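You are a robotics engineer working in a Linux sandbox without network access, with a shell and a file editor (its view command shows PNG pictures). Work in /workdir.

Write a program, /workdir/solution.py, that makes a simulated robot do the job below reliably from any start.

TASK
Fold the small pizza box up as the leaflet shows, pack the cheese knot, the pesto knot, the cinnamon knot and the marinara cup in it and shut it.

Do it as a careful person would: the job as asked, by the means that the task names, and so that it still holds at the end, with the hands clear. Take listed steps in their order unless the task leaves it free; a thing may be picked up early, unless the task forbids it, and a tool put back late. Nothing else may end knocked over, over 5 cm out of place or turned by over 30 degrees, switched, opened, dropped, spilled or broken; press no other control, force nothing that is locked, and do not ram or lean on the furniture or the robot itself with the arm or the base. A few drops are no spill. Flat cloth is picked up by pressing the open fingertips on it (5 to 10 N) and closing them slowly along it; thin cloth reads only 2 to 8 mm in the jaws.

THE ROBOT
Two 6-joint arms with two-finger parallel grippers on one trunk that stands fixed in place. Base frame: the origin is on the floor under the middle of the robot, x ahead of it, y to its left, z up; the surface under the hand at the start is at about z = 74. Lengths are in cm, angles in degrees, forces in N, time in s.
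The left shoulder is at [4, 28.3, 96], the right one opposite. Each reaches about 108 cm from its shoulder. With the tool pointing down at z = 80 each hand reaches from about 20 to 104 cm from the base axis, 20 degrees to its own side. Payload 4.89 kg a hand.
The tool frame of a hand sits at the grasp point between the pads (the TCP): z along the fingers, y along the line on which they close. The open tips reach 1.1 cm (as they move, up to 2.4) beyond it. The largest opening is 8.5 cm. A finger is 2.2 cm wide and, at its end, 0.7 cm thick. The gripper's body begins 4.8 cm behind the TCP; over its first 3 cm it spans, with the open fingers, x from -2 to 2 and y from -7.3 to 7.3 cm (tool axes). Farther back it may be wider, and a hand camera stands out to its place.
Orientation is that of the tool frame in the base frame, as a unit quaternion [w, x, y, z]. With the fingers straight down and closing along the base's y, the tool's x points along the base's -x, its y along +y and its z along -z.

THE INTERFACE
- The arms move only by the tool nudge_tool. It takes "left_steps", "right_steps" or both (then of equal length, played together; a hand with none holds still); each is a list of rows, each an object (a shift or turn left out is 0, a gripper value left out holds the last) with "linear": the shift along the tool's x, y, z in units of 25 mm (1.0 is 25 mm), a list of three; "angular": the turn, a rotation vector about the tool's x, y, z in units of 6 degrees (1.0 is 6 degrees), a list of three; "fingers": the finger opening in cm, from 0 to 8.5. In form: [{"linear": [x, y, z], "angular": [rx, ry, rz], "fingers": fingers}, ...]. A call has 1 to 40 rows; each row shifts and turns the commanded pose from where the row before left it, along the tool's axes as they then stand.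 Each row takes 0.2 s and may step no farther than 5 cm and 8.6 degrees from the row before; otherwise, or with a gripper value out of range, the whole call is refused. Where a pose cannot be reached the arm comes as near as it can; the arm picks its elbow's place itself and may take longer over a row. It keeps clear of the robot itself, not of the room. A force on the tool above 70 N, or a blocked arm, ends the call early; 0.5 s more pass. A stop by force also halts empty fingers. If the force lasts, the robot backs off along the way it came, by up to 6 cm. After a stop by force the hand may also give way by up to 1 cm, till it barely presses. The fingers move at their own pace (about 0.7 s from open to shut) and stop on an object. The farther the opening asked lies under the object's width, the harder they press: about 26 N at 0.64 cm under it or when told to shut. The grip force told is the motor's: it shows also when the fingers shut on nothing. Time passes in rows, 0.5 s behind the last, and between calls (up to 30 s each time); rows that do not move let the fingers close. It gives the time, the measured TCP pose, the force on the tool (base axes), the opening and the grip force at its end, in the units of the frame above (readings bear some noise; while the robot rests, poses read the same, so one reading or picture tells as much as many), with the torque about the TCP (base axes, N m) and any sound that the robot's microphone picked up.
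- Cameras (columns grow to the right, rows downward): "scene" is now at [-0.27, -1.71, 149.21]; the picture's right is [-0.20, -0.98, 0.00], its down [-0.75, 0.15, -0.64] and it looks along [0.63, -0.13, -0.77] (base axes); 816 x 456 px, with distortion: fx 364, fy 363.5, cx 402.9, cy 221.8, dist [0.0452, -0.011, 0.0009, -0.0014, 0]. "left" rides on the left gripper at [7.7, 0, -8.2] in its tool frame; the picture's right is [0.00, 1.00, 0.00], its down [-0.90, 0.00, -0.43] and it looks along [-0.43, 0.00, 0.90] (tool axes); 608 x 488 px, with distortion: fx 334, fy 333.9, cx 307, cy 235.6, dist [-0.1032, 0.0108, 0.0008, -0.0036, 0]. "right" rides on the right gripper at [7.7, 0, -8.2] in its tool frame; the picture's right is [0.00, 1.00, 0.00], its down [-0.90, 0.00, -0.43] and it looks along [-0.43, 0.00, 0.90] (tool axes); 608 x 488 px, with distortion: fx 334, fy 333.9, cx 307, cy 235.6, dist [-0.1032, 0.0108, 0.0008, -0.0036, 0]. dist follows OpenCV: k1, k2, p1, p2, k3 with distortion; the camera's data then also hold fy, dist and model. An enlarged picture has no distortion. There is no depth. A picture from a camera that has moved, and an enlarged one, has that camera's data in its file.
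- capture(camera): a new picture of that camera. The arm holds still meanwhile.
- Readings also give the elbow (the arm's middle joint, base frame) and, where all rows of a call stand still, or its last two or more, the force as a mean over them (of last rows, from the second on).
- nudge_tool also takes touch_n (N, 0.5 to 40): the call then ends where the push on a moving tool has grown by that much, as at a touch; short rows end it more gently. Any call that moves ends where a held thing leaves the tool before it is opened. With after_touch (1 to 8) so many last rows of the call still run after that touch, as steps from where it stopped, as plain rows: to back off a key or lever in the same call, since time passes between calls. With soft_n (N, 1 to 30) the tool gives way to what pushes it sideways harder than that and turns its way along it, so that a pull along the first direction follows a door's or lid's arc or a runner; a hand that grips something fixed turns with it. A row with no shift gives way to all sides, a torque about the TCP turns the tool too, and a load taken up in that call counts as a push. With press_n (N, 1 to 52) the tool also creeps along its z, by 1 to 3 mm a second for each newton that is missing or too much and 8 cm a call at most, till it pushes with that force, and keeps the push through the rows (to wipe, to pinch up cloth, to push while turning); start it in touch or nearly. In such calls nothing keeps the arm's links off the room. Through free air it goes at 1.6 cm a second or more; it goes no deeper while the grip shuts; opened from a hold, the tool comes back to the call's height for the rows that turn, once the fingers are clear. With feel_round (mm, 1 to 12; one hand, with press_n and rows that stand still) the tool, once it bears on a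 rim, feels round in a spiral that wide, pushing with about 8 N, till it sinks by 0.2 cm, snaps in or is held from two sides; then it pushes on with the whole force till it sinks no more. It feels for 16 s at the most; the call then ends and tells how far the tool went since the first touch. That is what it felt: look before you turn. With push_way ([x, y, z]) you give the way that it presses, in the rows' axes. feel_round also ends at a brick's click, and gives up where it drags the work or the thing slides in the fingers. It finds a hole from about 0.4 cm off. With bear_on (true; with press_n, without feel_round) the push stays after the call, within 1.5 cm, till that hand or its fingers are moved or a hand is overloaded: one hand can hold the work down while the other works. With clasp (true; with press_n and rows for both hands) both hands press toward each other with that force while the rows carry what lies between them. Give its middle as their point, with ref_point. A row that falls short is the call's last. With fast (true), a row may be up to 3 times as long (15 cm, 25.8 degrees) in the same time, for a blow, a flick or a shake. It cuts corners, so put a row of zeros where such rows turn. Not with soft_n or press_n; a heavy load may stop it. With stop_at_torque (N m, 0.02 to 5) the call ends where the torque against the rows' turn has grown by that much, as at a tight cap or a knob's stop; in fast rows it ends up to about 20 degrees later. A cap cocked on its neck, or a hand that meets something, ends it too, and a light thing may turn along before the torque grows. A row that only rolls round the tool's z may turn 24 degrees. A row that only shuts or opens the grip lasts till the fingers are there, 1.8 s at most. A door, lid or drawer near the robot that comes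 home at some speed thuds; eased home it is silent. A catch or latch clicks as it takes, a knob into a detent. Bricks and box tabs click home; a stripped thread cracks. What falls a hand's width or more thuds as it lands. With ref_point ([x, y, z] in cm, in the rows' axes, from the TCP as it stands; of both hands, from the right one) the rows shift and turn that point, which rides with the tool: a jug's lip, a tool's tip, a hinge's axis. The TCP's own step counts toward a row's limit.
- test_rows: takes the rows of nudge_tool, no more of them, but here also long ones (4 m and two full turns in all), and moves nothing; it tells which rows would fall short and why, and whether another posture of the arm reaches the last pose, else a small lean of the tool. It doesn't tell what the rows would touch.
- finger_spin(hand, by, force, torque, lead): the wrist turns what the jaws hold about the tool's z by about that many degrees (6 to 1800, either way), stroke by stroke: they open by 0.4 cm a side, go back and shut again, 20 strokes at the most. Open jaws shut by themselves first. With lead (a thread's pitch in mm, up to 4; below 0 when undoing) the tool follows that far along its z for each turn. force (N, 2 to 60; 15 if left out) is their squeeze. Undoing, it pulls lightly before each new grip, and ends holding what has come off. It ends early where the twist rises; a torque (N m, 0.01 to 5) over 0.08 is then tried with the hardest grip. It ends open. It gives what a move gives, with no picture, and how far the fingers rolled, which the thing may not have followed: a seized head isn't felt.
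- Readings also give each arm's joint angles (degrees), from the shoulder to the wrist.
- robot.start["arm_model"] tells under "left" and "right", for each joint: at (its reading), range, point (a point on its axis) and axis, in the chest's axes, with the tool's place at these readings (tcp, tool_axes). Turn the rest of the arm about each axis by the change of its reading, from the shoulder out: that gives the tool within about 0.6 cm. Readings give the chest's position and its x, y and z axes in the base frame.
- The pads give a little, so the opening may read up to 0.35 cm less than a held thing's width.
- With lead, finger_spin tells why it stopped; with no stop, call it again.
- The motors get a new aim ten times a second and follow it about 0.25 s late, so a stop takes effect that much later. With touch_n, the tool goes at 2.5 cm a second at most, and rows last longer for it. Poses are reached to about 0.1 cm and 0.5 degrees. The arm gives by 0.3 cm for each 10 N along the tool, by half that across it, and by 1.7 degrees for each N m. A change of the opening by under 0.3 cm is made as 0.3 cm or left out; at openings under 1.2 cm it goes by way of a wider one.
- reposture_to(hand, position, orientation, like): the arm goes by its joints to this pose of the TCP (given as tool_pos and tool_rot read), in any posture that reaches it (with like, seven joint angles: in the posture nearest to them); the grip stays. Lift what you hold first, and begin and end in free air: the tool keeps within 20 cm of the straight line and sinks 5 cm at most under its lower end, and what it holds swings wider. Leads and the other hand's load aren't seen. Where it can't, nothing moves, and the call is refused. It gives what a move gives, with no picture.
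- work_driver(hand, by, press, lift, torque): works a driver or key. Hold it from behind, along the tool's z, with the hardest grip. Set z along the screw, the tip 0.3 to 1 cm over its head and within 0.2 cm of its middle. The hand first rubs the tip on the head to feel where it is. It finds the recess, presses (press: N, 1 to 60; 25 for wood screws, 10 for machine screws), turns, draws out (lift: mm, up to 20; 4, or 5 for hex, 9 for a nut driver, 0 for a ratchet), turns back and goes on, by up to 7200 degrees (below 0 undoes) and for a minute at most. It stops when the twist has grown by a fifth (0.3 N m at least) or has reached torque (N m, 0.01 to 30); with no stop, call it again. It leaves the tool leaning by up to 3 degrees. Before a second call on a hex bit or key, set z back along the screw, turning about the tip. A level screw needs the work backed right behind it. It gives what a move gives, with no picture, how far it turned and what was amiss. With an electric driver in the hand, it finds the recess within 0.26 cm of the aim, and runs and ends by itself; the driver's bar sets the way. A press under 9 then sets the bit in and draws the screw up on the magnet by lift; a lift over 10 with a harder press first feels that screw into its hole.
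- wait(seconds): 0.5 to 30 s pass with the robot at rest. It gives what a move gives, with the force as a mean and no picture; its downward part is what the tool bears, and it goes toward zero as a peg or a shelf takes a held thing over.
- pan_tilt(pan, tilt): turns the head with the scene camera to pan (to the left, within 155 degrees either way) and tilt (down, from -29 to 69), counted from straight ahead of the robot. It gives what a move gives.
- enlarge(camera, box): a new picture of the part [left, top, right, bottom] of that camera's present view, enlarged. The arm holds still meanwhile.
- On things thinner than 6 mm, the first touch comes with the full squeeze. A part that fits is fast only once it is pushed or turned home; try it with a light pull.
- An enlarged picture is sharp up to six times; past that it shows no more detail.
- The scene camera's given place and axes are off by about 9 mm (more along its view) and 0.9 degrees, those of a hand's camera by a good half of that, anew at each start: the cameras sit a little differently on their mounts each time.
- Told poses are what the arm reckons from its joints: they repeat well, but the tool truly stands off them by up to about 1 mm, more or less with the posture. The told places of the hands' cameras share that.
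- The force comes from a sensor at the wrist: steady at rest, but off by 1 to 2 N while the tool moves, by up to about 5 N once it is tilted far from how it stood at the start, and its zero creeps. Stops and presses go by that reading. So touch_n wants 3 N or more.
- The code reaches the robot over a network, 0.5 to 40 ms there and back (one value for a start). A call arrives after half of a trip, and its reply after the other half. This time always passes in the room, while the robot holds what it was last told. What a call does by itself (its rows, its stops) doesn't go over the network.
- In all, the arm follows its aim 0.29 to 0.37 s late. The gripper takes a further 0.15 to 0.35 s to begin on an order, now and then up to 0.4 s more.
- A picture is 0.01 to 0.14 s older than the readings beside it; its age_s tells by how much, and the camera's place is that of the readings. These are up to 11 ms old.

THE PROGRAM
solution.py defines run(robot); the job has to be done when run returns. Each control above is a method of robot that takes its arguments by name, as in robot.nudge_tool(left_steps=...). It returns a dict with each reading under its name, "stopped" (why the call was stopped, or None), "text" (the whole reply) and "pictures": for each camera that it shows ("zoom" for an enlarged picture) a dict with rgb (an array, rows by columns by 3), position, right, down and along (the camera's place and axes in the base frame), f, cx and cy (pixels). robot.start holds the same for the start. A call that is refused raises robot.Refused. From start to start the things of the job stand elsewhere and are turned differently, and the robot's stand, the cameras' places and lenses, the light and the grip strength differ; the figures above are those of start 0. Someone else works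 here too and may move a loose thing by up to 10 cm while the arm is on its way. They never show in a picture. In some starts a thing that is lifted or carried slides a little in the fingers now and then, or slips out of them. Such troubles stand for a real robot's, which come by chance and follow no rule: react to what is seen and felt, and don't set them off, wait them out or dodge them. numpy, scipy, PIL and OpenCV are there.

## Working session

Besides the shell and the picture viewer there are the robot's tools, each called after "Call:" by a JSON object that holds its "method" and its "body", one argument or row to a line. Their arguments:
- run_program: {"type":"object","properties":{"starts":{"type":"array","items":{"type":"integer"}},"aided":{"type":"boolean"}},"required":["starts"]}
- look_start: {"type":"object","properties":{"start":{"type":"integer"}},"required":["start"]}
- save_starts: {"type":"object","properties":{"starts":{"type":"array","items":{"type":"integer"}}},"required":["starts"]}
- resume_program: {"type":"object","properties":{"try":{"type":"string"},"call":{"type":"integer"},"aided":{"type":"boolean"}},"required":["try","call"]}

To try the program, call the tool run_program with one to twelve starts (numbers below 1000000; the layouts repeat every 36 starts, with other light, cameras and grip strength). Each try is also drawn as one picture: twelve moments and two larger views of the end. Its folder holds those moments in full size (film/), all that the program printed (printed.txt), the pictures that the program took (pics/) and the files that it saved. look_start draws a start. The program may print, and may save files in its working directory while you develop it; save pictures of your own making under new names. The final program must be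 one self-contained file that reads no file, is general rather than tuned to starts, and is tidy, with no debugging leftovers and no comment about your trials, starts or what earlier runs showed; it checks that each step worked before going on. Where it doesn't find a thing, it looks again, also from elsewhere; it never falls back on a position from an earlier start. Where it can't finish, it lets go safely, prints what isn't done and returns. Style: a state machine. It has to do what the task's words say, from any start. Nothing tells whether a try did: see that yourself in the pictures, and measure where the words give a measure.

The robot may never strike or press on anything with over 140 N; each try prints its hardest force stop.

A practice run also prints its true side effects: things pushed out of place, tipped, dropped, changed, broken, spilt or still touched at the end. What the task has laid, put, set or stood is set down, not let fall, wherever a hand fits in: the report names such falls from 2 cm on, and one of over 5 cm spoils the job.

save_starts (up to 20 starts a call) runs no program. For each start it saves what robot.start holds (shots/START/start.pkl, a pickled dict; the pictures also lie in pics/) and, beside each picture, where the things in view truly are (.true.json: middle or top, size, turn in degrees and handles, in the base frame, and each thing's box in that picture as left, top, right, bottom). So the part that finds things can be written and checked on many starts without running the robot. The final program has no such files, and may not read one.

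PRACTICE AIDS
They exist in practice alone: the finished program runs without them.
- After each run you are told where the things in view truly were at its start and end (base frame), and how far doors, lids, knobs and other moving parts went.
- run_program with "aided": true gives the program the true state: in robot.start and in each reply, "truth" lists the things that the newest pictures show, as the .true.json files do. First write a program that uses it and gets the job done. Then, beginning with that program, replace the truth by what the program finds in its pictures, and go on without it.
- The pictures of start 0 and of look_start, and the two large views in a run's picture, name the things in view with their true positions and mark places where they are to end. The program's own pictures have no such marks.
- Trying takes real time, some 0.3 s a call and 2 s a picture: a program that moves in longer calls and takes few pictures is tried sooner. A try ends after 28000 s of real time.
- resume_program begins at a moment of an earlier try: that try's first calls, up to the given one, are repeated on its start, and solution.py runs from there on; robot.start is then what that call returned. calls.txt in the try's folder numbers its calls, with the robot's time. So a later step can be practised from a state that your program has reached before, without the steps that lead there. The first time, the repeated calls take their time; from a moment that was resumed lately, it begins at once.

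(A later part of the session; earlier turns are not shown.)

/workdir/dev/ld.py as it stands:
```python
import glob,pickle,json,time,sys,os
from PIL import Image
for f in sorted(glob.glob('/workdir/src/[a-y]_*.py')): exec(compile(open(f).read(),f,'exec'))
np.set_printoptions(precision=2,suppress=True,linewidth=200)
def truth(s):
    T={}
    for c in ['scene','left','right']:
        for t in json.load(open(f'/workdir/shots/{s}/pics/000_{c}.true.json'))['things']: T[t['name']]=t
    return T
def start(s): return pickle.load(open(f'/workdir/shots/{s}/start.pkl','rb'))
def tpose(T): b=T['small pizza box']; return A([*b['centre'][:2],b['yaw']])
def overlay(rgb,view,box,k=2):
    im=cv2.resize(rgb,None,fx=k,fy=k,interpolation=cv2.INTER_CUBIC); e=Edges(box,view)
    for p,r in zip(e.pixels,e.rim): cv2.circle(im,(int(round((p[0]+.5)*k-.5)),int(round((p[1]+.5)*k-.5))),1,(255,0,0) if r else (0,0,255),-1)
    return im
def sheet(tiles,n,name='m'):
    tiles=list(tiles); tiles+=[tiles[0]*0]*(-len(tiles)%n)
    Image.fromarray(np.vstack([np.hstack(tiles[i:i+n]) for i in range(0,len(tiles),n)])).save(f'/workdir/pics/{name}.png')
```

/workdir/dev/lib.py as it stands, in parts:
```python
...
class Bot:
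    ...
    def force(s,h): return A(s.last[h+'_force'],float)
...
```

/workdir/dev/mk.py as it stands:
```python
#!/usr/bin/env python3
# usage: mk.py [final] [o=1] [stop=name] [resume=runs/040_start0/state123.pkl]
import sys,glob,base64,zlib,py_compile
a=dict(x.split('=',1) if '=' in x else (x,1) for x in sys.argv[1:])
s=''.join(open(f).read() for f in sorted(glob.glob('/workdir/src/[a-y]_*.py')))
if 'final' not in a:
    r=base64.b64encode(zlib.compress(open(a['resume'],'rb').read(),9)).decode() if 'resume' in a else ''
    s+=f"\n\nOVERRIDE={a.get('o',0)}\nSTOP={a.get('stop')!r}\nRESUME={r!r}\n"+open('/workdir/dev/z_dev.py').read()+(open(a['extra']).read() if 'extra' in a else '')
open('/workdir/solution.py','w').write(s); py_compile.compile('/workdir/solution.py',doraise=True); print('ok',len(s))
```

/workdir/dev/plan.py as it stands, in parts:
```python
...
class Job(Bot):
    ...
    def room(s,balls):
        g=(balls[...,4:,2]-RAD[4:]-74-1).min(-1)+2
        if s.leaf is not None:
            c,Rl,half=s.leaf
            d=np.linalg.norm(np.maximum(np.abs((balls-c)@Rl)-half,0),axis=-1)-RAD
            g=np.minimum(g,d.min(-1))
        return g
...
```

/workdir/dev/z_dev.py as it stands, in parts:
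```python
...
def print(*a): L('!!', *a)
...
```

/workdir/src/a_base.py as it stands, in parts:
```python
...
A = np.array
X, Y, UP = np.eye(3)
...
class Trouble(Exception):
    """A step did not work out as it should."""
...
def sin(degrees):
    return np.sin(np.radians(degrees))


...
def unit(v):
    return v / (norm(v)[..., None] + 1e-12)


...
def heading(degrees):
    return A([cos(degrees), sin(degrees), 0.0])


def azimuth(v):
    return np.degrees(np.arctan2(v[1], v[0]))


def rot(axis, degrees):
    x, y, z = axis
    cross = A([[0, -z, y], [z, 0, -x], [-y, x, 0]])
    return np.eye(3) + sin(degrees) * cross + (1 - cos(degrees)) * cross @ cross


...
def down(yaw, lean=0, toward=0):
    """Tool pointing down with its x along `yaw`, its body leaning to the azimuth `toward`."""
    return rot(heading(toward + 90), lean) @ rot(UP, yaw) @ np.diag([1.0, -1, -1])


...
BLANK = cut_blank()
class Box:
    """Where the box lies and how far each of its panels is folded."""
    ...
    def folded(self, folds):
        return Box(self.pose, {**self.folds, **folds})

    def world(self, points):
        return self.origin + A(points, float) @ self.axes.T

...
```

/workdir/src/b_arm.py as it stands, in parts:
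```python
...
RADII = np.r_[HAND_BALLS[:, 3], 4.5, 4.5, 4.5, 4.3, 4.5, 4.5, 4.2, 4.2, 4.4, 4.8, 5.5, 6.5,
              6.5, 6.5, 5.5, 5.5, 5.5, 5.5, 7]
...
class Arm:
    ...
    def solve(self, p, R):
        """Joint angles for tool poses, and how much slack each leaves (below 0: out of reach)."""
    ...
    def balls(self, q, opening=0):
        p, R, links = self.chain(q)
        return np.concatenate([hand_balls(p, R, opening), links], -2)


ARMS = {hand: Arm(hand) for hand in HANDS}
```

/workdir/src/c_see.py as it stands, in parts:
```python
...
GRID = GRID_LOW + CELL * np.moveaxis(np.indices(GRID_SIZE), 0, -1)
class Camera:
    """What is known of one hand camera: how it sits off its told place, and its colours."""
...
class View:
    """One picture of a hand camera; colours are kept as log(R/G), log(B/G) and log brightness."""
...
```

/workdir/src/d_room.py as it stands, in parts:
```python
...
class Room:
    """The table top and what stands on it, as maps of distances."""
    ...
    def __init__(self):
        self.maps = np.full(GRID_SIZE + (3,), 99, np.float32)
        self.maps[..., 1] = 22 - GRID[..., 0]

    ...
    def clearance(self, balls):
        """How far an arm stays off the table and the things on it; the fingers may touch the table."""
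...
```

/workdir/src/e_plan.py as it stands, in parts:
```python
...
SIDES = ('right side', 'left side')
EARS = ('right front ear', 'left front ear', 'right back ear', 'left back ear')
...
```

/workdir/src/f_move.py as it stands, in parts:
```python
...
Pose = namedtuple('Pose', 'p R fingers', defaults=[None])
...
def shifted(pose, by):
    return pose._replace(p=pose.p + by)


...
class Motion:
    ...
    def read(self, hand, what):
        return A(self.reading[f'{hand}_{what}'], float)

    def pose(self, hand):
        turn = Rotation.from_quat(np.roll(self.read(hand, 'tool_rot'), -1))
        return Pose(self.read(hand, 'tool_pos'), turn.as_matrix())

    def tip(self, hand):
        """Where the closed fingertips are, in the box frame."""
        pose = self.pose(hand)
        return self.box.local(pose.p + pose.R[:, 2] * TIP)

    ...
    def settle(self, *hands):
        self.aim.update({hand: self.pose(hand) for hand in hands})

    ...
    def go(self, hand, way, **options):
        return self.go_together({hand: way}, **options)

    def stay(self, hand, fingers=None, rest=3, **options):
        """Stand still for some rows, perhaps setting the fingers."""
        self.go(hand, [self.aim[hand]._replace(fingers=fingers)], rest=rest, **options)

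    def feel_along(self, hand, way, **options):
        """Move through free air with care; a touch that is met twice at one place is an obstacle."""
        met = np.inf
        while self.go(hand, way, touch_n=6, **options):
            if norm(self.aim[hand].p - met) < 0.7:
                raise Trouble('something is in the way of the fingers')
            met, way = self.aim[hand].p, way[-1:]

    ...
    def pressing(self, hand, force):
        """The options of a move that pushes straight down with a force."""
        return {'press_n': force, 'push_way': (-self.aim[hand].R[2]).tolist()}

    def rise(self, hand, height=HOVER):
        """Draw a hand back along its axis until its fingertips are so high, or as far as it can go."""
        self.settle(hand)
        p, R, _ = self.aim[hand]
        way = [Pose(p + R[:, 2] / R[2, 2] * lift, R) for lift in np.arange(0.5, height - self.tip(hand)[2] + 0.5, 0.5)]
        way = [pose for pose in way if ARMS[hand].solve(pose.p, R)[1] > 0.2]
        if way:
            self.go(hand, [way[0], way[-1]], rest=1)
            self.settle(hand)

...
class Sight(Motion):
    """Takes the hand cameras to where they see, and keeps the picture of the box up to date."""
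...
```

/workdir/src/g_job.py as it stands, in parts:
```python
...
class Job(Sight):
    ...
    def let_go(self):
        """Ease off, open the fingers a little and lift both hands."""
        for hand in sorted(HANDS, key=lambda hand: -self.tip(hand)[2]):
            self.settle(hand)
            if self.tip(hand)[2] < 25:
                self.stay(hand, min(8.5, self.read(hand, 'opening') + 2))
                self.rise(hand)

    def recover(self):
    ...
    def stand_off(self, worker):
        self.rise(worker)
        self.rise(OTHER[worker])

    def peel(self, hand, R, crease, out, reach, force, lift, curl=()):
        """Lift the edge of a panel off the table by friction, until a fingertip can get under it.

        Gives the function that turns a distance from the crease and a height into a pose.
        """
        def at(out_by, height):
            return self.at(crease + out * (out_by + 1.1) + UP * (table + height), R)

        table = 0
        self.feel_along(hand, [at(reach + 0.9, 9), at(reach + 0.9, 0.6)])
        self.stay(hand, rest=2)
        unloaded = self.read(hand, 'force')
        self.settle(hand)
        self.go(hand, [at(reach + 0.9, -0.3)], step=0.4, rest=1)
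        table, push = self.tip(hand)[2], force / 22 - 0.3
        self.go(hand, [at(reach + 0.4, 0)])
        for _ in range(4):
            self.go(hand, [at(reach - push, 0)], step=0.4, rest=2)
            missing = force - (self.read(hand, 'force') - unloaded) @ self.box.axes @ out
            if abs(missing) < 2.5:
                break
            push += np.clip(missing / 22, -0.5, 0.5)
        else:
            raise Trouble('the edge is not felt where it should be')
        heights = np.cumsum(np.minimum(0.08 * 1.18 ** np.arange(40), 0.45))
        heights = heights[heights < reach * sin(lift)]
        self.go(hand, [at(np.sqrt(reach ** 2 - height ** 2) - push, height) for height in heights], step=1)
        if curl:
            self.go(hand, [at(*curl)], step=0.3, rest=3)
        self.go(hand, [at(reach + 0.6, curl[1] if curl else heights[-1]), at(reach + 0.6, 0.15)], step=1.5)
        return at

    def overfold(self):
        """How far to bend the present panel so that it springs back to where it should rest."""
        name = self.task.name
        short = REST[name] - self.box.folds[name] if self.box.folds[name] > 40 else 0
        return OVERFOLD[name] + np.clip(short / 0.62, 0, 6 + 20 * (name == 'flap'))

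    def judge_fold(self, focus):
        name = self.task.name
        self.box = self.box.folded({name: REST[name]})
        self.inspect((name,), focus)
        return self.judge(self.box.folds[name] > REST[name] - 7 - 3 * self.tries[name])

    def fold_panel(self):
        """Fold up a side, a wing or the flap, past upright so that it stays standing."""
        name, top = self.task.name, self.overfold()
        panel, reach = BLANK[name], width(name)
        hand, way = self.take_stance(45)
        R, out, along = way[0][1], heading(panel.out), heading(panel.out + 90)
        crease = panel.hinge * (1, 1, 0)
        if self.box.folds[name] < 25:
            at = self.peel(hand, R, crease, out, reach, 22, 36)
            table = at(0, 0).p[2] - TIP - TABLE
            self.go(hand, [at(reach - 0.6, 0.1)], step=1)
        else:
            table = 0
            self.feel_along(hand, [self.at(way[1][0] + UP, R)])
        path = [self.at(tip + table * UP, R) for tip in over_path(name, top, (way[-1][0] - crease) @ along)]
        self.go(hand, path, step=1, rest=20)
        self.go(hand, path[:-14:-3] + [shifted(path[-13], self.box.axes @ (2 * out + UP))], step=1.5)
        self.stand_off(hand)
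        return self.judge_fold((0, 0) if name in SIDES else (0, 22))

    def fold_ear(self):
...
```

```bash
cd /workdir; grep -E "##" runs/024_start13/log.txt | sed -E 's/ +/ /g' | cut -c1-200 | head -32; ls runs/041_start30/pics | tr '\n' ' '
```

```text
 ## drag tip [ 0.5 -0.46 0.31] F [-2.76 2.43 8.8 ] box [70.0, -1.9, 74.1] -161.0 tilt 0 | BW=0, FW=0, IW=0, LBE=0, LFE=0, LS=0, RBE=0, RFE=0, RS=0, WT=0
 ## table tip [16.07 -0.06 0.01] F [-0.08 1.61 8.1 ] box [70.0, -2.0, 74.1] -161.0 tilt 0 | BW=0, FW=0, IW=0, LBE=0, LFE=0, LS=0, RBE=0, RFE=0, RS=0, WT=0
 ## push tip [15.41 -0.15 0.04] F [20.05 0.18 7.3 ] box [70.5, -1.8, 74.1] -161.0 tilt 0 | BW=0, FW=0, IW=0, LBE=0, LFE=0, LS=0, RBE=0, RFE=0, RS=-0, WT=0
 ## lift tip [14.67 -0.2 2.76] F [19.99 0.31 5.8 ] box [70.6, -1.8, 74.1] -161.0 tilt 0 | BW=0, FW=0, IW=0, LBE=0, LFE=0, LS=0, RBE=0, RFE=0, RS=32, WT=0
 ## off tip [16.54 -0.11 0.14] F [ 0.25 -0.51 0.1 ] box [70.6, -1.8, 74.1] -161.0 tilt 0 | BW=0, FW=0, IW=0, LBE=0, LFE=0, LS=0, RBE=0, RFE=0, RS=10, WT=0
 ## over tip [ 6.94 -0.03 2.14] F [19.43 1.77 20.2 ] box [70.6, -1.8, 74.1] -161.0 tilt 0 | BW=0, FW=0, IW=0, LBE=0, LFE=0, LS=0, RBE=-40, RFE=-40, RS=151, WT=0
 ## over tip [ 6.7 -0.02 1.64] F [10.54 1.13 9.6 ] box [70.6, -1.8, 74.1] -161.0 tilt 0 | BW=0, FW=0, IW=0, LBE=0, LFE=0, LS=0, RBE=-73, RFE=-73, RS=159, WT=0
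 ## back tip [13.25 0.02 5.14] F [-0.07 -0.19 -0.1 ] box [70.6, -1.8, 74.1] -161.0 tilt 0 | BW=0, FW=0, IW=0, LBE=0, LFE=0, LS=0, RBE=-39, RFE=-39, RS=91, WT=0
 ## table tip [-16.16 0.13 0. ] F [ 1.41 -1.44 5.6 ] box [70.2, -1.8, 74.1] -161.0 tilt 0 | BW=0, FW=0, IW=-0, LBE=0, LFE=0, LS=0, RBE=-39, RFE=-39, RS=91, WT=0
 ## push tip [-15.32 0.11 0.28] F [-26.87 4.6 1. ] box [70.2, -1.8, 74.1] -161.0 tilt 0 | BW=0, FW=0, IW=-0, LBE=0, LFE=0, LS=3, RBE=-39, RFE=-39, RS=91, WT=0
 ## lift tip [-14.16 0.11 3.35] F [-17.35 0.9 8. ] box [70.2, -1.8, 74.1] -161.0 tilt 0 | BW=0, FW=0, IW=-0, LBE=0, LFE=0, LS=41, RBE=-39, RFE=-39, RS=91, WT=0
 ## off tip [-15.91 0.14 0.15] F [-0. -0.32 0.1 ] box [70.2, -1.8, 74.1] -161.0 tilt 0 | BW=0, FW=0, IW=-0, LBE=0, LFE=0, LS=16, RBE=-39, RFE=-39, RS=91, WT=0
 ## over tip [-7.07 -0.01 2.38] F [-9.3 -3.36 17.5 ] box [70.2, -1.8, 74.1] -161.0 tilt 0 | BW=0, FW=0, IW=-0, LBE=-24, LFE=-24, LS=146, RBE=-39, RFE=-39, RS=91, WT=-0
 ## over tip [-6.61 -0.03 1.79] F [-4.3 -2.65 8. ] box [70.3, -1.8, 74.1] -161.0 tilt 0 | BW=0, FW=0, IW=-0, LBE=-66, LFE=-66, LS=157, RBE=-39, RFE=-39, RS=91, WT=-0
 ## back tip [-13.23 0.01 5.08] F [-0.2 -0.57 0.1 ] box [70.3, -1.8, 74.1] -161.0 tilt 0 | BW=0, FW=0, IW=-0, LBE=-32, LFE=-32, LS=89, RBE=-39, RFE=-39, RS=91, WT=-0
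 ## ear tip [6.1 6.8 2.24] F [-0.63 0.01 -0.3 ] box [70.3, -1.8, 74.1] -161.0 tilt 0 | BW=-0, FW=0, IW=-0, LBE=-32, LFE=-32, LS=89, RBE=147, RFE=-39, RS=87, WT=-0
 ## up tip [ 8.54 13.43 11.99] F [-0.54 -0.34 -0.4 ] box [70.3, -1.8, 74.1] -161.0 tilt 0 | BW=0, FW=0, IW=-0, LFE=-32, LS=89, RBE=78, RFE=-39, RLW=-0, RS=85, WT=-0
 ## ear tip [-5.94 6.76 2.29] F [0.51 0.25 0.2 ] box [70.3, -1.9, 74.1] -161.0 tilt 0 | BW=0, FW=0, IW=-0, LBE=147, LFE=-32, LS=85, RBE=78, RFE=-39, RS=85, WT=-0
 ## up tip [-8.41 13.32 12.1 ] F [-0.28 0.1 -0.4 ] box [70.3, -1.9, 74.1] -161.0 tilt 0 | BW=0, FW=0, IW=-0, LBE=78, LFE=-32, LS=83, RBE=78, RFE=-39, RS=85, WT=-0
 ## ear tip [ 6.42 -6.32 2.2 ] F [-0.32 0. -0.2 ] box [70.4, -1.9, 74.1] -161.0 tilt 0 | BW=0, FW=0, IW=-0, LBE=78, LS=83, L=-0, RBE=78, RFE=156, RS=87, WT=-0
 ## up tip [ 8.47 -13.35 11.95] F [ 0.42 0.6 -1. ] box [70.4, -1.9, 74.1] -161.0 tilt 0 | BW=0, FW=0, IW=-0, LBE=78, LS=83, L=-0, RBE=78, RFE=88, RS=86, WT=-0
 ## ear tip [-6.24 -6.36 2.23] F [ 0.5 -1.02 -0.2 ] box [70.4, -1.9, 74.1] -161.0 tilt 0 | BW=0, FW=-0, IW=0, LBE=78, LFE=152, LS=84, RBE=78, RFE=88, RS=86, WT=0
 ## up tip [ -8.21 -13.34 11.92] F [ 0.29 0.53 -0.3 ] box [70.4, -1.9, 74.1] -161.0 tilt 0 | BW=0, FW=-0, IW=0, LBE=78, LFE=86, LS=84, L=-0, RBE=78, RS=86, WT=0
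 ## table tip [ -0.01 -22.02 -0.01] F [ 3.45 -2.56 8.4 ] box [70.4, -1.9, 74.1] -161.0 tilt 0 | BW=0, FW=-0, IW=0, LBE=78, LFE=86, LS=84, RBE=78, RFE=88, RS=86, WT=0
 ## push tip [ 0.08 -21.45 0.02] F [ 0.71 -14.84 1.9 ] box [70.6, -2.1, 74.1] -161.0 tilt 0 | BW=0, FW=0, IW=0, LBE=78, LFE=86, LS=84, RBE=78, RFE=88, RS=86, WT=-0
 ## lift tip [ 0.08 -20.75 3.19] F [-0.35 -9.61 2. ] box [70.6, -2.1, 74.1] -161.0 tilt 0 | BW=0, FW=7, IW=11, LBE=78, LFE=86, LS=84, RBE=78, RFE=88, RS=86, WT=11
 ## curl tip [ 0.06 -18.87 4.73] F [ 1.18 -8.55 7.2 ] box [70.6, -2.1, 74.1] -161.0 tilt 0 | BW=0, FW=-0, IW=16, LBE=78, LFE=86, LS=84, RBE=78, RFE=88, RS=86, WT=44
 ## off tip [ 0.15 -22.04 0.1 ] F [ 0.57 -0.2 -0.1 ] box [70.6, -2.1, 74.1] -161.0 tilt 0 | BW=0, FW=-0, IW=2, LBE=78, LFE=86, LS=84, RBE=78, RFE=88, RS=86, WT=17
 ## 42 tip [ -0.03 -18.3 5.2 ] F [ 0.86 -2.73 -0.9 ] box [70.6, -2.1, 74.1] -161.0 tilt 0 | BW=0, FW=17, IW=10, LBE=78, LFE=86, LS=84, RBE=78, RFE=88, RS=86, WT=36
 ## 90 tip [ -0.05 -10.85 8.32] F [ 0.26 -2.31 2.5 ] box [70.6, -2.1, 74.1] -161.0 tilt 0 | BW=0, FW=63, IW=14, LBE=78, LFE=86, LS=84, RBE=78, RFE=88, RS=86, WT=49
 ## phi30 tip [-0.01 -8.82 8.91] F [ 0.49 -1.97 1.9 ] box [70.6, -2.1, 74.1] -161.0 tilt 0 | BW=0, FW=81, IW=9, LBE=78, LFE=88, LS=84, RBE=78, RFE=88, RS=86, WT=39
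 ## phi60 tip [ 0.02 -7.01 7.76] F [ 0.89 -2.95 1.7 ] box [70.6, -2.1, 74.1] -161.0 tilt 0 | BW=0, FW=91, IW=12, LBE=78, LFE=94, LS=84, RBE=78, RFE=93, RS=86, WT=46
000_left.json 000_left.png 000_right.json 000_right.png 000_scene.json 000_scene.png 002_left.json 002_left.png 004_right.json 004_right.png 007_left.json 007_left.png 009_right.json 009_right.png 013_left.json 013_left.png 016_left.json 016_left.png 023_left.json 023_left.png 027_right.json 027_right.png 030_right.json 030_right.png 040_right.json 040_right.png 043_right.json 043_right.png 047_left.json 047_left.png 048_right.json 048_right.png 053_right.json 053_right.png 075_right.json 075_right.png 078_left.json 078_left.png 079_right.json 079_right.png 084_right.json 084_right.png 095_right.json 095_right.png 098_left.json 098_left.png 099_right.json 099_right.png 104_right.json 104_right.png 124_right.json 124_right.png 
```

```bash
cd /workdir; cat >> dev/ld.py <<'EOF'
def looks(run):
    d=glob.glob(f'/workdir/runs/{run}*')[0]; D=pickle.load(open(d+'/looks.pkl','rb'))
    P=[p for p in sorted(glob.glob(d+'/pics/*_left.png')+glob.glob(d+'/pics/*_right.png'),key=lambda p:int(os.path.basename(p).split('_')[0])) if not os.path.basename(p).startswith('000')][-len(D):]
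    assert len(P)==len(D),(len(P),len(D))
    for e,p in zip(D,P):
        assert p.endswith(e['hand']+'.png'); e['file']=p; e['run']=os.path.basename(d)
    return D
def picture(e):
    j=json.load(open(e['file'][:-3]+'json')); j=j.get('camera',j) if isinstance(j.get('camera'),dict) else j
    j['rgb']=A(Image.open(e['file']).convert('RGB')); return j
def view(e,cam=None):
    if cam is None: cam=Camera(); vars(cam).update(e['camera'])
    p=picture(e); v=View(p,cam,zip(e['other'],RADII+0.5)); v.rgb=p['rgb']; return v
def label(im,t):
    im=np.ascontiguousarray(im); cv2.putText(im,t,(4,16),cv2.FONT_HERSHEY_SIMPLEX,0.55,(0,0,0),3); cv2.putText(im,t,(4,16),cv2.FONT_HERSHEY_SIMPLEX,0.55,(255,255,0),1); return im
EOF
cat runs/041_start30/pics/043_right.json | head -c 900; cat > dev/t6.py <<'EOF'
exec(open('/workdir/dev/ld.py').read())
D=looks('041'); T=[]
for e in D:
    if e['n'] in (31,33,36,37,41,57,98):
        v=view(e); T.append(label(overlay(v.rgb,v,Box(*e['truth']),1),f"{e['n']} {e['hand']} {e['tag']}"))
sheet(T[:6],3)
print([(e['n'],e['hand']) for e in D]); print({e['hand']:e['camera'] for e in D})
EOF
python3 dev/t6.py
```

```text
{"position": [46.13, -62.56, 119.87], "right": [0.9882, 0.1527, 0.0016], "down": [0.151, -0.9786, 0.14], "along": [0.023, -0.1381, -0.9902], "f": 334.0, "cx": 307.0, "cy": 235.6, "fy": 333.9, "dist": [-0.1032, 0.0108, 0.0008, -0.0036, 0], "model": "radial", "age_s": 0.108}[(2, 'left'), (4, 'right'), (6, 'left'), (8, 'right'), (11, 'left'), (13, 'left'), (18, 'left'), (21, 'right'), (23, 'right'), (31, 'right'), (33, 'right'), (36, 'left'), (37, 'right'), (41, 'right'), (57, 'right'), (60, 'left'), (61, 'right'), (65, 'right'), (74, 'right'), (77, 'left'), (78, 'right'), (82, 'right'), (98, 'right')]
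{'left': {'offset': array([-0.08, -0.02,  0.16, -0.22, -0.24,  0.2 ]), 'card': array([ 0.12, -0.29], dtype=float32), 'table': array([-0.03,  0.01], dtype=float32)}, 'right': {'offset': array([0., 0., 0., 0., 0., 0.]), 'card': array([ 0.18, -0.34]), 'table': array([ 0.  , -0.02])}}
```

View /workdir/pics/m.png

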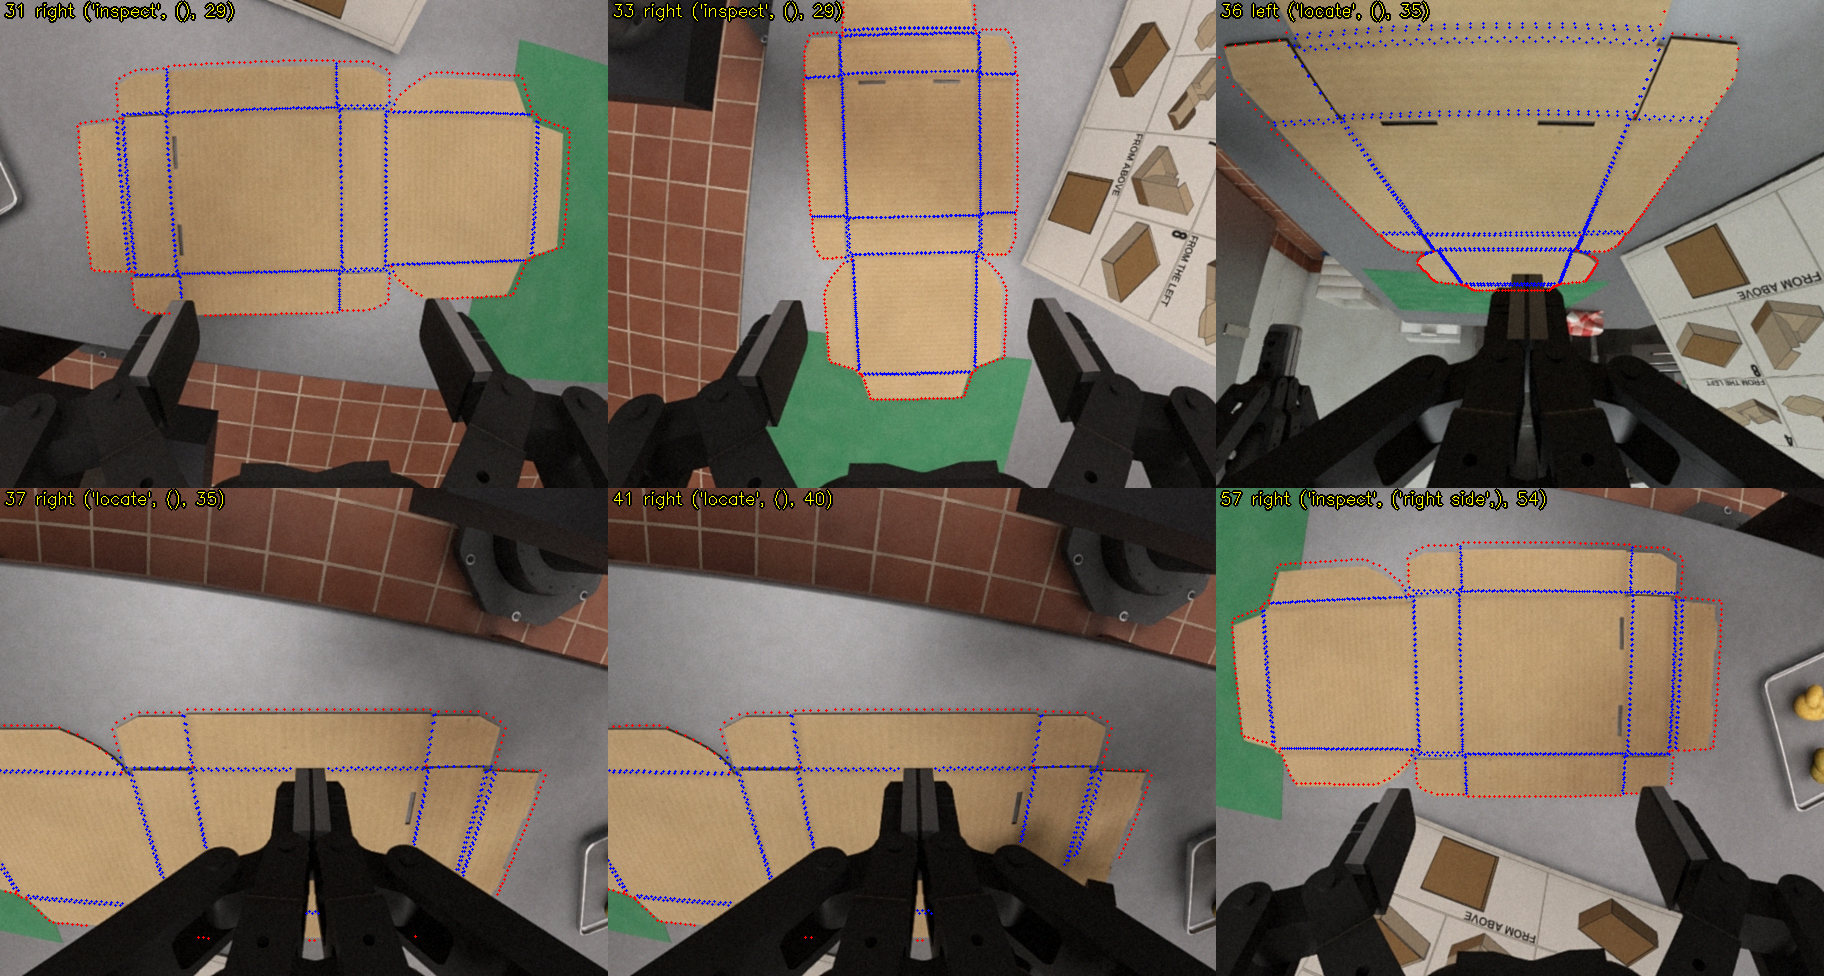

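```bash
cd /workdir; cat dev/mock.py; cat > dev/t7.py <<'EOF'
exec(open('/workdir/dev/ld.py').read())
box=Box([44.9,-64.5,-171]); focus=box.world([0,7,0]); room=Room(); arm=ARMS['right']
for yaw in box.pose[2]+A([0,90,180]):
  for lean in (0,12):
    R = rot(heading(azimuth(arm.base - focus) + 90), lean) @ down(yaw, 17.5, yaw + 180)
    for more in (0,10):
        p = focus - R @ (Sight.GAZE * (42 + more) + Sight.CAMERA); q,slack=arm.solve(p,R); b=arm.balls(q,8.5)
        print(yaw,lean,more,p,q,slack,room.clearance(b))
EOF
python3 dev/t7.py
```

```text
exec(open('/workdir/dev/ld.py').read())
class Refused(Exception): pass
class Robot:
    Refused=Refused
    def __init__(s,st):
        s.p={h:A(st[h+'_tool_pos'],float) for h in HANDS}; s.R={h:down(180) for h in HANDS}; s.op={h:8.5 for h in HANDS}; s.t=0; s.n=0; s.F={h:np.zeros(3) for h in HANDS}; s.gf=0; s.mingap=9; s.start=s.reply()
    def reply(s,stop=None):
        r={'stopped':stop,'text':''}
        for h in HANDS: r.update({h+'_tool_pos':s.p[h],h+'_tool_rot':np.roll(Rotation.from_matrix(s.R[h]).as_quat(),1),h+'_opening':s.op[h],h+'_force':s.F[h],h+'_grasp_force':3})
        return r
    def nudge_tool(s,**k):
        s.n+=1; n=0
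        for h in HANDS:
            rows=k.get(h+'_steps',[]); assert len(rows)<=40; n=max(n,len(rows)); p0=s.p[h]
            for r in rows:
                d=A(r['linear'])*2.5; w=A(r['angular'])*6; assert norm(d)<=5 and norm(w)<=8.6,(d,w)
                s.p[h]=s.p[h]+s.R[h]@d; s.R[h]=s.R[h]@Rotation.from_rotvec(w,degrees=True).as_matrix(); s.op[h]=r.get('fingers',s.op[h]); assert 0<=s.op[h]<=8.5
                q,sl=ARMS[h].solve(s.p[h],s.R[h]); o=OTHER[h]
                g=ball_gap(ARMS[h].balls(q,s.op[h]),ARMS[o].balls(ARMS[o].solve(s.p[o],s.R[o])[0],s.op[o]))
                if sl<0 or g<0: print('   BAD',s.job.task and s.job.task.name,h,'slack %.1f gap %.1f'%(sl,g),s.job.tip(h))
            if rows and k.get('touch_n')==4: s.p[h]=s.p[h]+1.2*UP; s.t+=2; return s.reply('changed by')
            if rows and s.job.task and s.job.task.name in list(BLANK)+['front']:
                nm=s.job.task.name; s.F[h]=s.job.box.axes@heading(BLANK[nm].out if nm in BLANK else -90)*(22 if nm in BLANK else 12)*(s.job.tip(h)[2]<0.1 and norm(s.p[h]-p0)>.2)
            if rows and s.op[h]==0 and s.job.task and s.job.task.name=='front' and s.job.tip(h)[2]==3: s.op[h]=1
        s.t+=.5+.2*n*(2.5 if 'touch_n' in k else 1)
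        return s.reply()
def inspect(self,names=(),focus=(0,7)):
    v=self.view_of(self.box.world([*focus,0]),38,self.box.pose[2]+A((0,180,30,210,-30,150,60,240,-60,120)))
    if not v: print('   no view')
    return v
def spot(self,view): return True
Sight.picture=lambda s,h:1; Sight.locate=lambda s,*h:None; Sight.inspect=inspect; Job.spot=spot
_c=Job.choose
def choose(self):
    t0=time.time(); n=_c(self)
    if n: self.log.append(f"{'SLIDE' if n.__name__=='slide_box' else ''.join(w[0] for w in self.task.name.split())}@{self.robot.t:.0f}")
    return n
Job.choose=choose
def judge(self,w): self.done.add(self.task.name); self.locked=(); self.box=self.box.folded(WALLED) if self.task.name=='front' else self.box; return self.choose
Job.judge=judge
_t=Motion.travel
def travel(self,goals,**k):
    try: return _t(self,goals,**k)
    except Trouble:
        pickle.dump((goals,k,self.reading,self.box.pose,self.box.folds,self.room.maps),open('/tmp/fail.pkl','wb')); raise SystemExit('no way')
Motion.travel=travel
for path in sorted(glob.glob('/workdir/runs/%s*/room.pkl'%sys.argv[1])):
    maps,pose,things,yaw=pickle.load(open(path,'rb')); st=start(int(path.split('start')[1].split('/')[0]))
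    for h in HANDS: st[h+'_tool_pos'][2]=115
    R=Robot(st); J=R.job=Job(R); J.room.maps=maps; J.box=Box(pose); J.places.update(things); J.find_blank=J.choose; J.log=[]; t0=time.time()
    J.run(); print(path[14:26],*J.log,'calls',R.n,'cpu %.0f'%(time.time()-t0),flush=True)
-171.0 0 0 [ 50.84 -70.65 105.87] [-41.02  12.05  87.69  88.29 103.32 -48.68] 18.89242818344191 0.0
-171.0 0 10 [ 50.85 -70.64 115.87] [-41.02  11.47  73.73  73.75 103.32 -48.68] 16.304135090588034 0.0
-171.0 12 0 [ 45.45 -66.68 105.89] [-42.22  -3.61 106.92 104.1  102.33 -50.  ] 19.02500015718012 -0.5
-171.0 12 10 [ 43.78 -65.44 115.67] [-42.49  -7.9   96.35  89.29 102.33 -50.28] 19.22344657595963 -0.5
-81.0 0 0 [ 45.23 -66.56 105.87] [ -43.19  -10.27  117.01  120.73  100.62 -143.5 ] 10.500644191109672 -0.5
-81.0 0 10 [ 45.23 -66.56 115.87] [ -43.18  -12.55  103.94  105.38  100.62 -143.49] 10.502854240000838 -0.5
-81.0 12 0 [ 39.95 -62.68 104.44] [ -45.92  -25.17  134.44  135.46   98.08 -145.48] 6.953962860900756 -1.0
-81.0 12 10 [ 38.27 -61.45 114.23] [ -46.68  -31.95  123.07  117.41   97.75 -146.17] 4.958208030330319 -1.0
9.0 0 0 [ 41.15 -72.18 105.87] [-66.86 -11.14 115.19 108.46  73.05 104.8 ] 16.26874870532745 -3.5
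9.0 0 10 [ 41.14 -72.18 115.87] [-66.87 -12.75 101.69  93.34  73.05 104.79] 17.681936300774847 -3.5
9.0 12 0 [ 35.87 -68.3  104.45] [-78.07 -27.87 131.71 114.04  64.58  93.9 ] 7.075592890019241 -4.5
9.0 12 10 [ 34.19 -67.07 114.23] [-81.12 -33.06 119.25  94.94  64.08  90.56] 5.08127557990629 -4.5
```

```bash
cd /workdir; python3 - <<'EOF'
import re
def sub(f,a,b,n=1):
    s=open(f).read(); assert s.count(a)>=1,(f,a); open(f,'w').write(s.replace(a,b) if n==0 else s.replace(a,b,n))
sub('src/d_room.py',"22 - GRID[..., 0]","31 - GRID[..., 0]")
sub('src/f_move.py','''        """The options of a move that pushes straight down with a force."""
        return {'press_n': force, 'push_way': (-self.aim[hand].R[2]).tolist()}
''','''        """The options of a move that pushes straight down; the arm gives less across the tool."""
        below = -self.aim[hand].R[2]
        way = unit(below * (0.5, 0.5, 1))
        return {'press_n': float(force * way @ below), 'push_way': way.tolist()}
''')
sub('src/f_move.py','''        self.settle(hand)
        p, R, _ = self.aim[hand]
        way = [Pose(''','''        self.settle(hand)
        load = self.read(hand, 'force')[2]
        if load > 5:
            self.go(hand, [shifted(self.aim[hand], UP * (load / 25 + 0.6))], step=0.8, rest=1)
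            self.settle(hand)
        p, R, _ = self.aim[hand]
        way = [Pose(''')
sub('src/g_job.py','''            if self.tip(hand)[2] < 25:
                self.stay(hand, min(8.5, self.read(hand, 'opening') + 2))
                self.rise(hand)
''','''            if self.read(hand, 'opening') > 0.15 and self.tip(hand)[2] < 25:
                self.stay(hand, min(8.5, self.read(hand, 'opening') + 2))
            self.rise(hand)
''')
s=open('src/g_job.py').read()
a=s.index('    def peel(');b=s.index('    def overfold(')
s=s[:a]+'''    def peel(self, hand, R, crease, out, reach, force, lift, curl=()):
        """Lift the edge of a panel off the table by friction, until a fingertip can get under it.

        Gives the function that turns a distance from the crease and a height into a pose.
        """
        def at(out_by, height):
            return self.at(crease + out * (out_by + 1.1) + UP * (table + height), R)

        def resistance():
            return (self.read(hand, 'force') - unloaded) @ self.box.axes @ out

        table = 0
        self.feel_along(hand, [at(reach + 0.9, 9), at(reach + 0.9, 0.6)])
        self.stay(hand, rest=2)
        unloaded = self.read(hand, 'force')
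        self.settle(hand)
        self.go(hand, [at(reach + 0.9, 0.1), at(reach + 0.9, -0.25)], step=0.25, rest=1)
        table, push = self.tip(hand)[2], force / 22 - 0.3
        heights = np.cumsum(np.minimum(0.08 * 1.18 ** np.arange(40), 0.45))
        heights = heights[heights < reach * sin(lift)]
        for wanted in force * A([1, 1.15, 1.3]):
            self.go(hand, [at(reach + 0.4, 0)])
            for _ in range(5):
                self.go(hand, [at(reach - push, 0)], step=0.4, rest=2)
                if abs(wanted - resistance()) < 2:
                    break
                push += np.clip((wanted - resistance()) / 25, -0.5, 0.5)
            else:
                raise Trouble('the edge is not felt where it should be')
            self.go(hand, [at(np.sqrt(reach ** 2 - height ** 2) - push, height) for height in heights], step=1)
            lifted = resistance() > 0.25 * force
            if lifted and curl:
                self.go(hand, [at(*curl)], step=0.3, rest=3)
            self.go(hand, [at(reach + 0.6, self.tip(hand)[2]), at(reach + 0.6, 0.15)], step=1.5)
            if lifted:
                return at
        raise Trouble('the edge slips off the fingers')

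'''+s[b:]
s=s.replace('''        self.stand_off(hand)
        return self.judge_fold((0, 0) if name in SIDES else (0, 22))''','''        self.stand_off(hand)
        self.box = self.box.folded({ear: -35 for ear in EARS if BLANK[ear].parent == name})
        return self.judge_fold((0, 0) if name in SIDES else (0, 22))''')
open('src/g_job.py','w').write(s)
EOF
dev/mk.py o=1
```

```text
ok 96068
```

Call:
{"method": "run_program", "body": {
  "starts": [30,13],
  "aided": true
}}

```text
start 30: the program ran to its end; ended at 996 s after 441 calls; force stops 3, the hardest at 70 N; side effects: none; picture: runs/042_start30/film.png
truly, at the start (base frame, cm): small pizza box middle [44.9, -64.5, 74.1], turned -171.0 degrees; cheese knot middle [41.7, -21.6, 75.7], turned 33.0 degrees; small pizza box inside top [44.9, -64.7, 74.3], turned -171.0 degrees; pesto knot middle [48.8, -17.0, 75.7], turned 83.0 degrees; cinnamon knot middle [37.1, -14.5, 75.7], turned 133.0 degrees; marinara cup middle [44.2, -10.0, 75.7], turned 33.0 degrees; order tray middle [42.9, -15.8, 74.6], turned 33.0 degrees; small pizza box inner wall middle [42.1, -46.8, 74.1], turned to -0.0 degrees (shut 90.0, open 0.0); small pizza box wall top middle [42.5, -49.6, 74.1], turned to -0.0 degrees (shut 90.0, open 0.0); small pizza box front wall middle [43.0, -52.4, 74.1], turned to -0.0 degrees (shut 90.0, open 0.0); small pizza box right front ear middle [31.4, -54.2, 74.1], turned to -0.0 degrees (shut 90.0, open 0.0); small pizza box left front ear middle [54.5, -50.6, 74.1], turned to -0.0 degrees (shut 90.0, open 0.0); small pizza box right side middle [33.3, -66.3, 74.1], turned to 0.0 degrees (shut 90.0, open 0.0); small pizza box left side middle [56.5, -62.7, 74.1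], turned to 0.0 degrees (shut 90.0, open 0.0); box leaflet middle [77.1, -52.2, 87.3], turned -103.0 degrees; small pizza box back wall middle [46.8, -76.6, 74.1], turned to -0.0 degrees (shut 90.0, open 0.0)
truly, at the end (base frame, cm): small pizza box middle [43.2, -66.7, 74.2], turned -15.0 degrees; cheese knot middle [41.7, -21.6, 75.7], turned 33.0 degrees; small pizza box inside top [43.2, -66.5, 74.3], turned -15.0 degrees; pesto knot middle [48.8, -17.0, 75.7], turned 83.0 degrees; cinnamon knot middle [37.1, -14.5, 75.7], turned 133.0 degrees; marinara cup middle [44.2, -10.0, 75.7], turned 33.0 degrees; small pizza box lid flap middle [52.0, -34.0, 76.1], turned to 67.1 degrees (shut 90.0, open 0.0); small pizza box left lid wing middle [39.1, -40.5, 74.2], turned to 0.2 degrees (shut 90.0, open 0.0); small pizza box right lid wing middle [57.8, -45.5, 76.2], turned to 90.8 degrees (shut 90.0, open 0.0); small pizza box lid middle [49.4, -43.6, 74.1], turned to 0.0 degrees (shut 90.0, open 0.0); small pizza box left back ear middle [39.5, -56.3, 76.7], turned to 94.0 degrees (shut 90.0, open 0.0); small pizza box back wall middle [46.3, -54.9, 74.2], turned to -0.0 degrees (shut 90.0, open 0.0); order tray middle [42.9, -15.8, 74.6], turned 33.0 degrees; small pizza box right back ear middle [51.6, -59.4, 76.7], turned to 92.0 degrees (shut 90.0, open 0.0); box leaflet middle [77.1, -52.2, 87.3], turned -103.0 degrees; small pizza box left side middle [34.4, -64.3, 76.7], turned to 90.8 degrees (shut 90.0, open 0.0)
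truly, parts that move: small pizza box inner wall turns from 90 (shut) to 0 (open) degrees: -0 at the start, -0 to 108.9 on the way, 89.2 at the end; small pizza box wall top turns from 90 (shut) to 0 (open) degrees: -0 at the start, -0 to 97.9 on the way, 90 at the end; small pizza box front wall turns from 90 (shut) to 0 (open) degrees: -0 at the start, -0 to 90.7 on the way, 89.5 at the end; small pizza box right front ear turns from 90 (shut) to 0 (open) degrees: -0 at the start, -69.4 to 165.5 on the way, 89.6 at the end; small pizza box left front ear turns from 90 (shut) to 0 (open) degrees: -0 at the start, -71.7 to 162.8 on the way, 89.6 at the end; small pizza box right side turns from 90 (shut) to 0 (open) degrees: 0 at the start, 0 to 158.1 on the way, 90.5 at the end; small pizza box left side turns from 90 (shut) to 0 (open) degrees: 0 at the start, 0 to 158.8 on the way, 90.8 at the end; small pizza box back wall turns from 90 (shut) to 0 (open) degrees: -0 at the start, -2.3 to 0.1 on the way, -0 at the end

start 13: the program ran to its end; ended at 1107 s after 558 calls; force stops 0; side effects: none; picture: runs/042_start13/film.png
truly, at the start (base frame, cm): small pizza box middle [72.6, -3.1, 74.1], turned -162.0 degrees; cheese knot middle [60.9, 28.3, 75.7], turned 111.0 degrees; small pizza box inside top [72.7, -3.3, 74.3], turned -162.0 degrees; pesto knot middle [57.9, 36.1, 75.7], turned 161.0 degrees; cinnamon knot middle [53.1, 25.3, 75.7], turned -149.0 degrees; marinara cup middle [50.0, 33.1, 75.7], turned 111.0 degrees; small pizza box right side middle [61.5, -6.7, 74.1], turned to 0.0 degrees (shut 90.0, open 0.0); order tray middle [55.5, 30.7, 74.6], turned 111.0 degrees; small pizza box right front ear middle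 [57.8, 5.0, 74.1], turned to -0.0 degrees (shut 90.0, open 0.0); small pizza box right back ear middle [65.2, -18.3, 74.1], turned to 0.0 degrees (shut 90.0, open 0.0); small pizza box front wall middle [68.9, 8.5, 74.1], turned to -0.0 degrees (shut 90.0, open 0.0); small pizza box wall top middle [68.1, 11.3, 74.1], turned to -0.0 degrees (shut 90.0, open 0.0); small pizza box back wall middle [76.3, -14.8, 74.1], turned to -0.0 degrees (shut 90.0, open 0.0); small pizza box inner wall middle [67.2, 14.0, 74.1], turned to 0.0 degrees (shut 90.0, open 0.0); small pizza box right lid wing middle [69.8, -29.5, 74.1], turned to 0.0 degrees (shut 90.0, open 0.0); small pizza box left side middle [83.8, 0.4, 74.1], turned to -0.0 degrees (shut 90.0, open 0.0)
truly, at the end (base frame, cm): small pizza box middle [67.0, -1.1, 74.2], turned -121.0 degrees; cheese knot middle [60.9, 28.3, 75.7], turned 111.0 degrees; small pizza box inside top [67.2, -1.2, 74.3], turned -121.0 degrees; pesto knot middle [57.9, 36.1, 75.7], turned 161.0 degrees; cinnamon knot middle [53.1, 25.3, 75.7], turned -149.0 degrees; marinara cup middle [50.0, 33.1, 75.7], turned 111.0 degrees; small pizza box inner wall middle [55.4, 5.9, 78.9], turned to 56.2 degrees (shut 90.0, open 0.0); small pizza box right back ear middle [71.5, -11.4, 76.9], turned to 94.0 degrees (shut 90.0, open 0.0); small pizza box wall top middle [54.6, 6.4, 76.4], turned to 38.4 degrees (shut 90.0, open 0.0); small pizza box back wall middle [77.5, -7.5, 74.2], turned to 0.0 degrees (shut 90.0, open 0.0); small pizza box front wall middle [56.7, 5.1, 75.1], turned to 22.1 degrees (shut 90.0, open 0.0); small pizza box left back ear middle [78.3, -0.4, 76.9], turned to 90.5 degrees (shut 90.0, open 0.0); small pizza box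 right front ear middle [55.8, -1.8, 76.9], turned to 91.3 degrees (shut 90.0, open 0.0); small pizza box left front ear middle [62.4, 9.1, 76.9], turned to 91.4 degrees (shut 90.0, open 0.0); small pizza box right side middle [62.2, -9.1, 76.7], turned to 85.7 degrees (shut 90.0, open 0.0); small pizza box lid middle [87.5, -13.5, 74.2], turned to -0.0 degrees (shut 90.0, open 0.0)
truly, parts that move: small pizza box right side turns from 90 (shut) to 0 (open) degrees: 0 at the start, 0 to 154.6 on the way, 85.7 at the end; small pizza box right front ear turns from 90 (shut) to 0 (open) degrees: -0 at the start, -57.6 to 161.8 on the way, 91.3 at the end; small pizza box right back ear turns from 90 (shut) to 0 (open) degrees: 0 at the start, -57.6 to 166.6 on the way, 94 at the end; small pizza box front wall turns from 90 (shut) to 0 (open) degrees: -0 at the start, -0 to 92.9 on the way, 22.1 at the end; small pizza box wall top turns from 90 (shut) to 0 (open) degrees: -0 at the start, -0 to 70.1 on the way, 38.4 at the end; small pizza box back wall turns from 90 (shut) to 0 (open) degrees: -0 at the start, -0.1 to -0 on the way, 0 at the end; small pizza box inner wall turns from 90 (shut) to 0 (open) degrees: 0 at the start, 0 to 96.6 on the way, 56.2 at the end; small pizza box right lid wing turns from 90 (shut) to 0 (open) degrees: 0 at the start, 0 to 0 on the way, 0 at the end
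```

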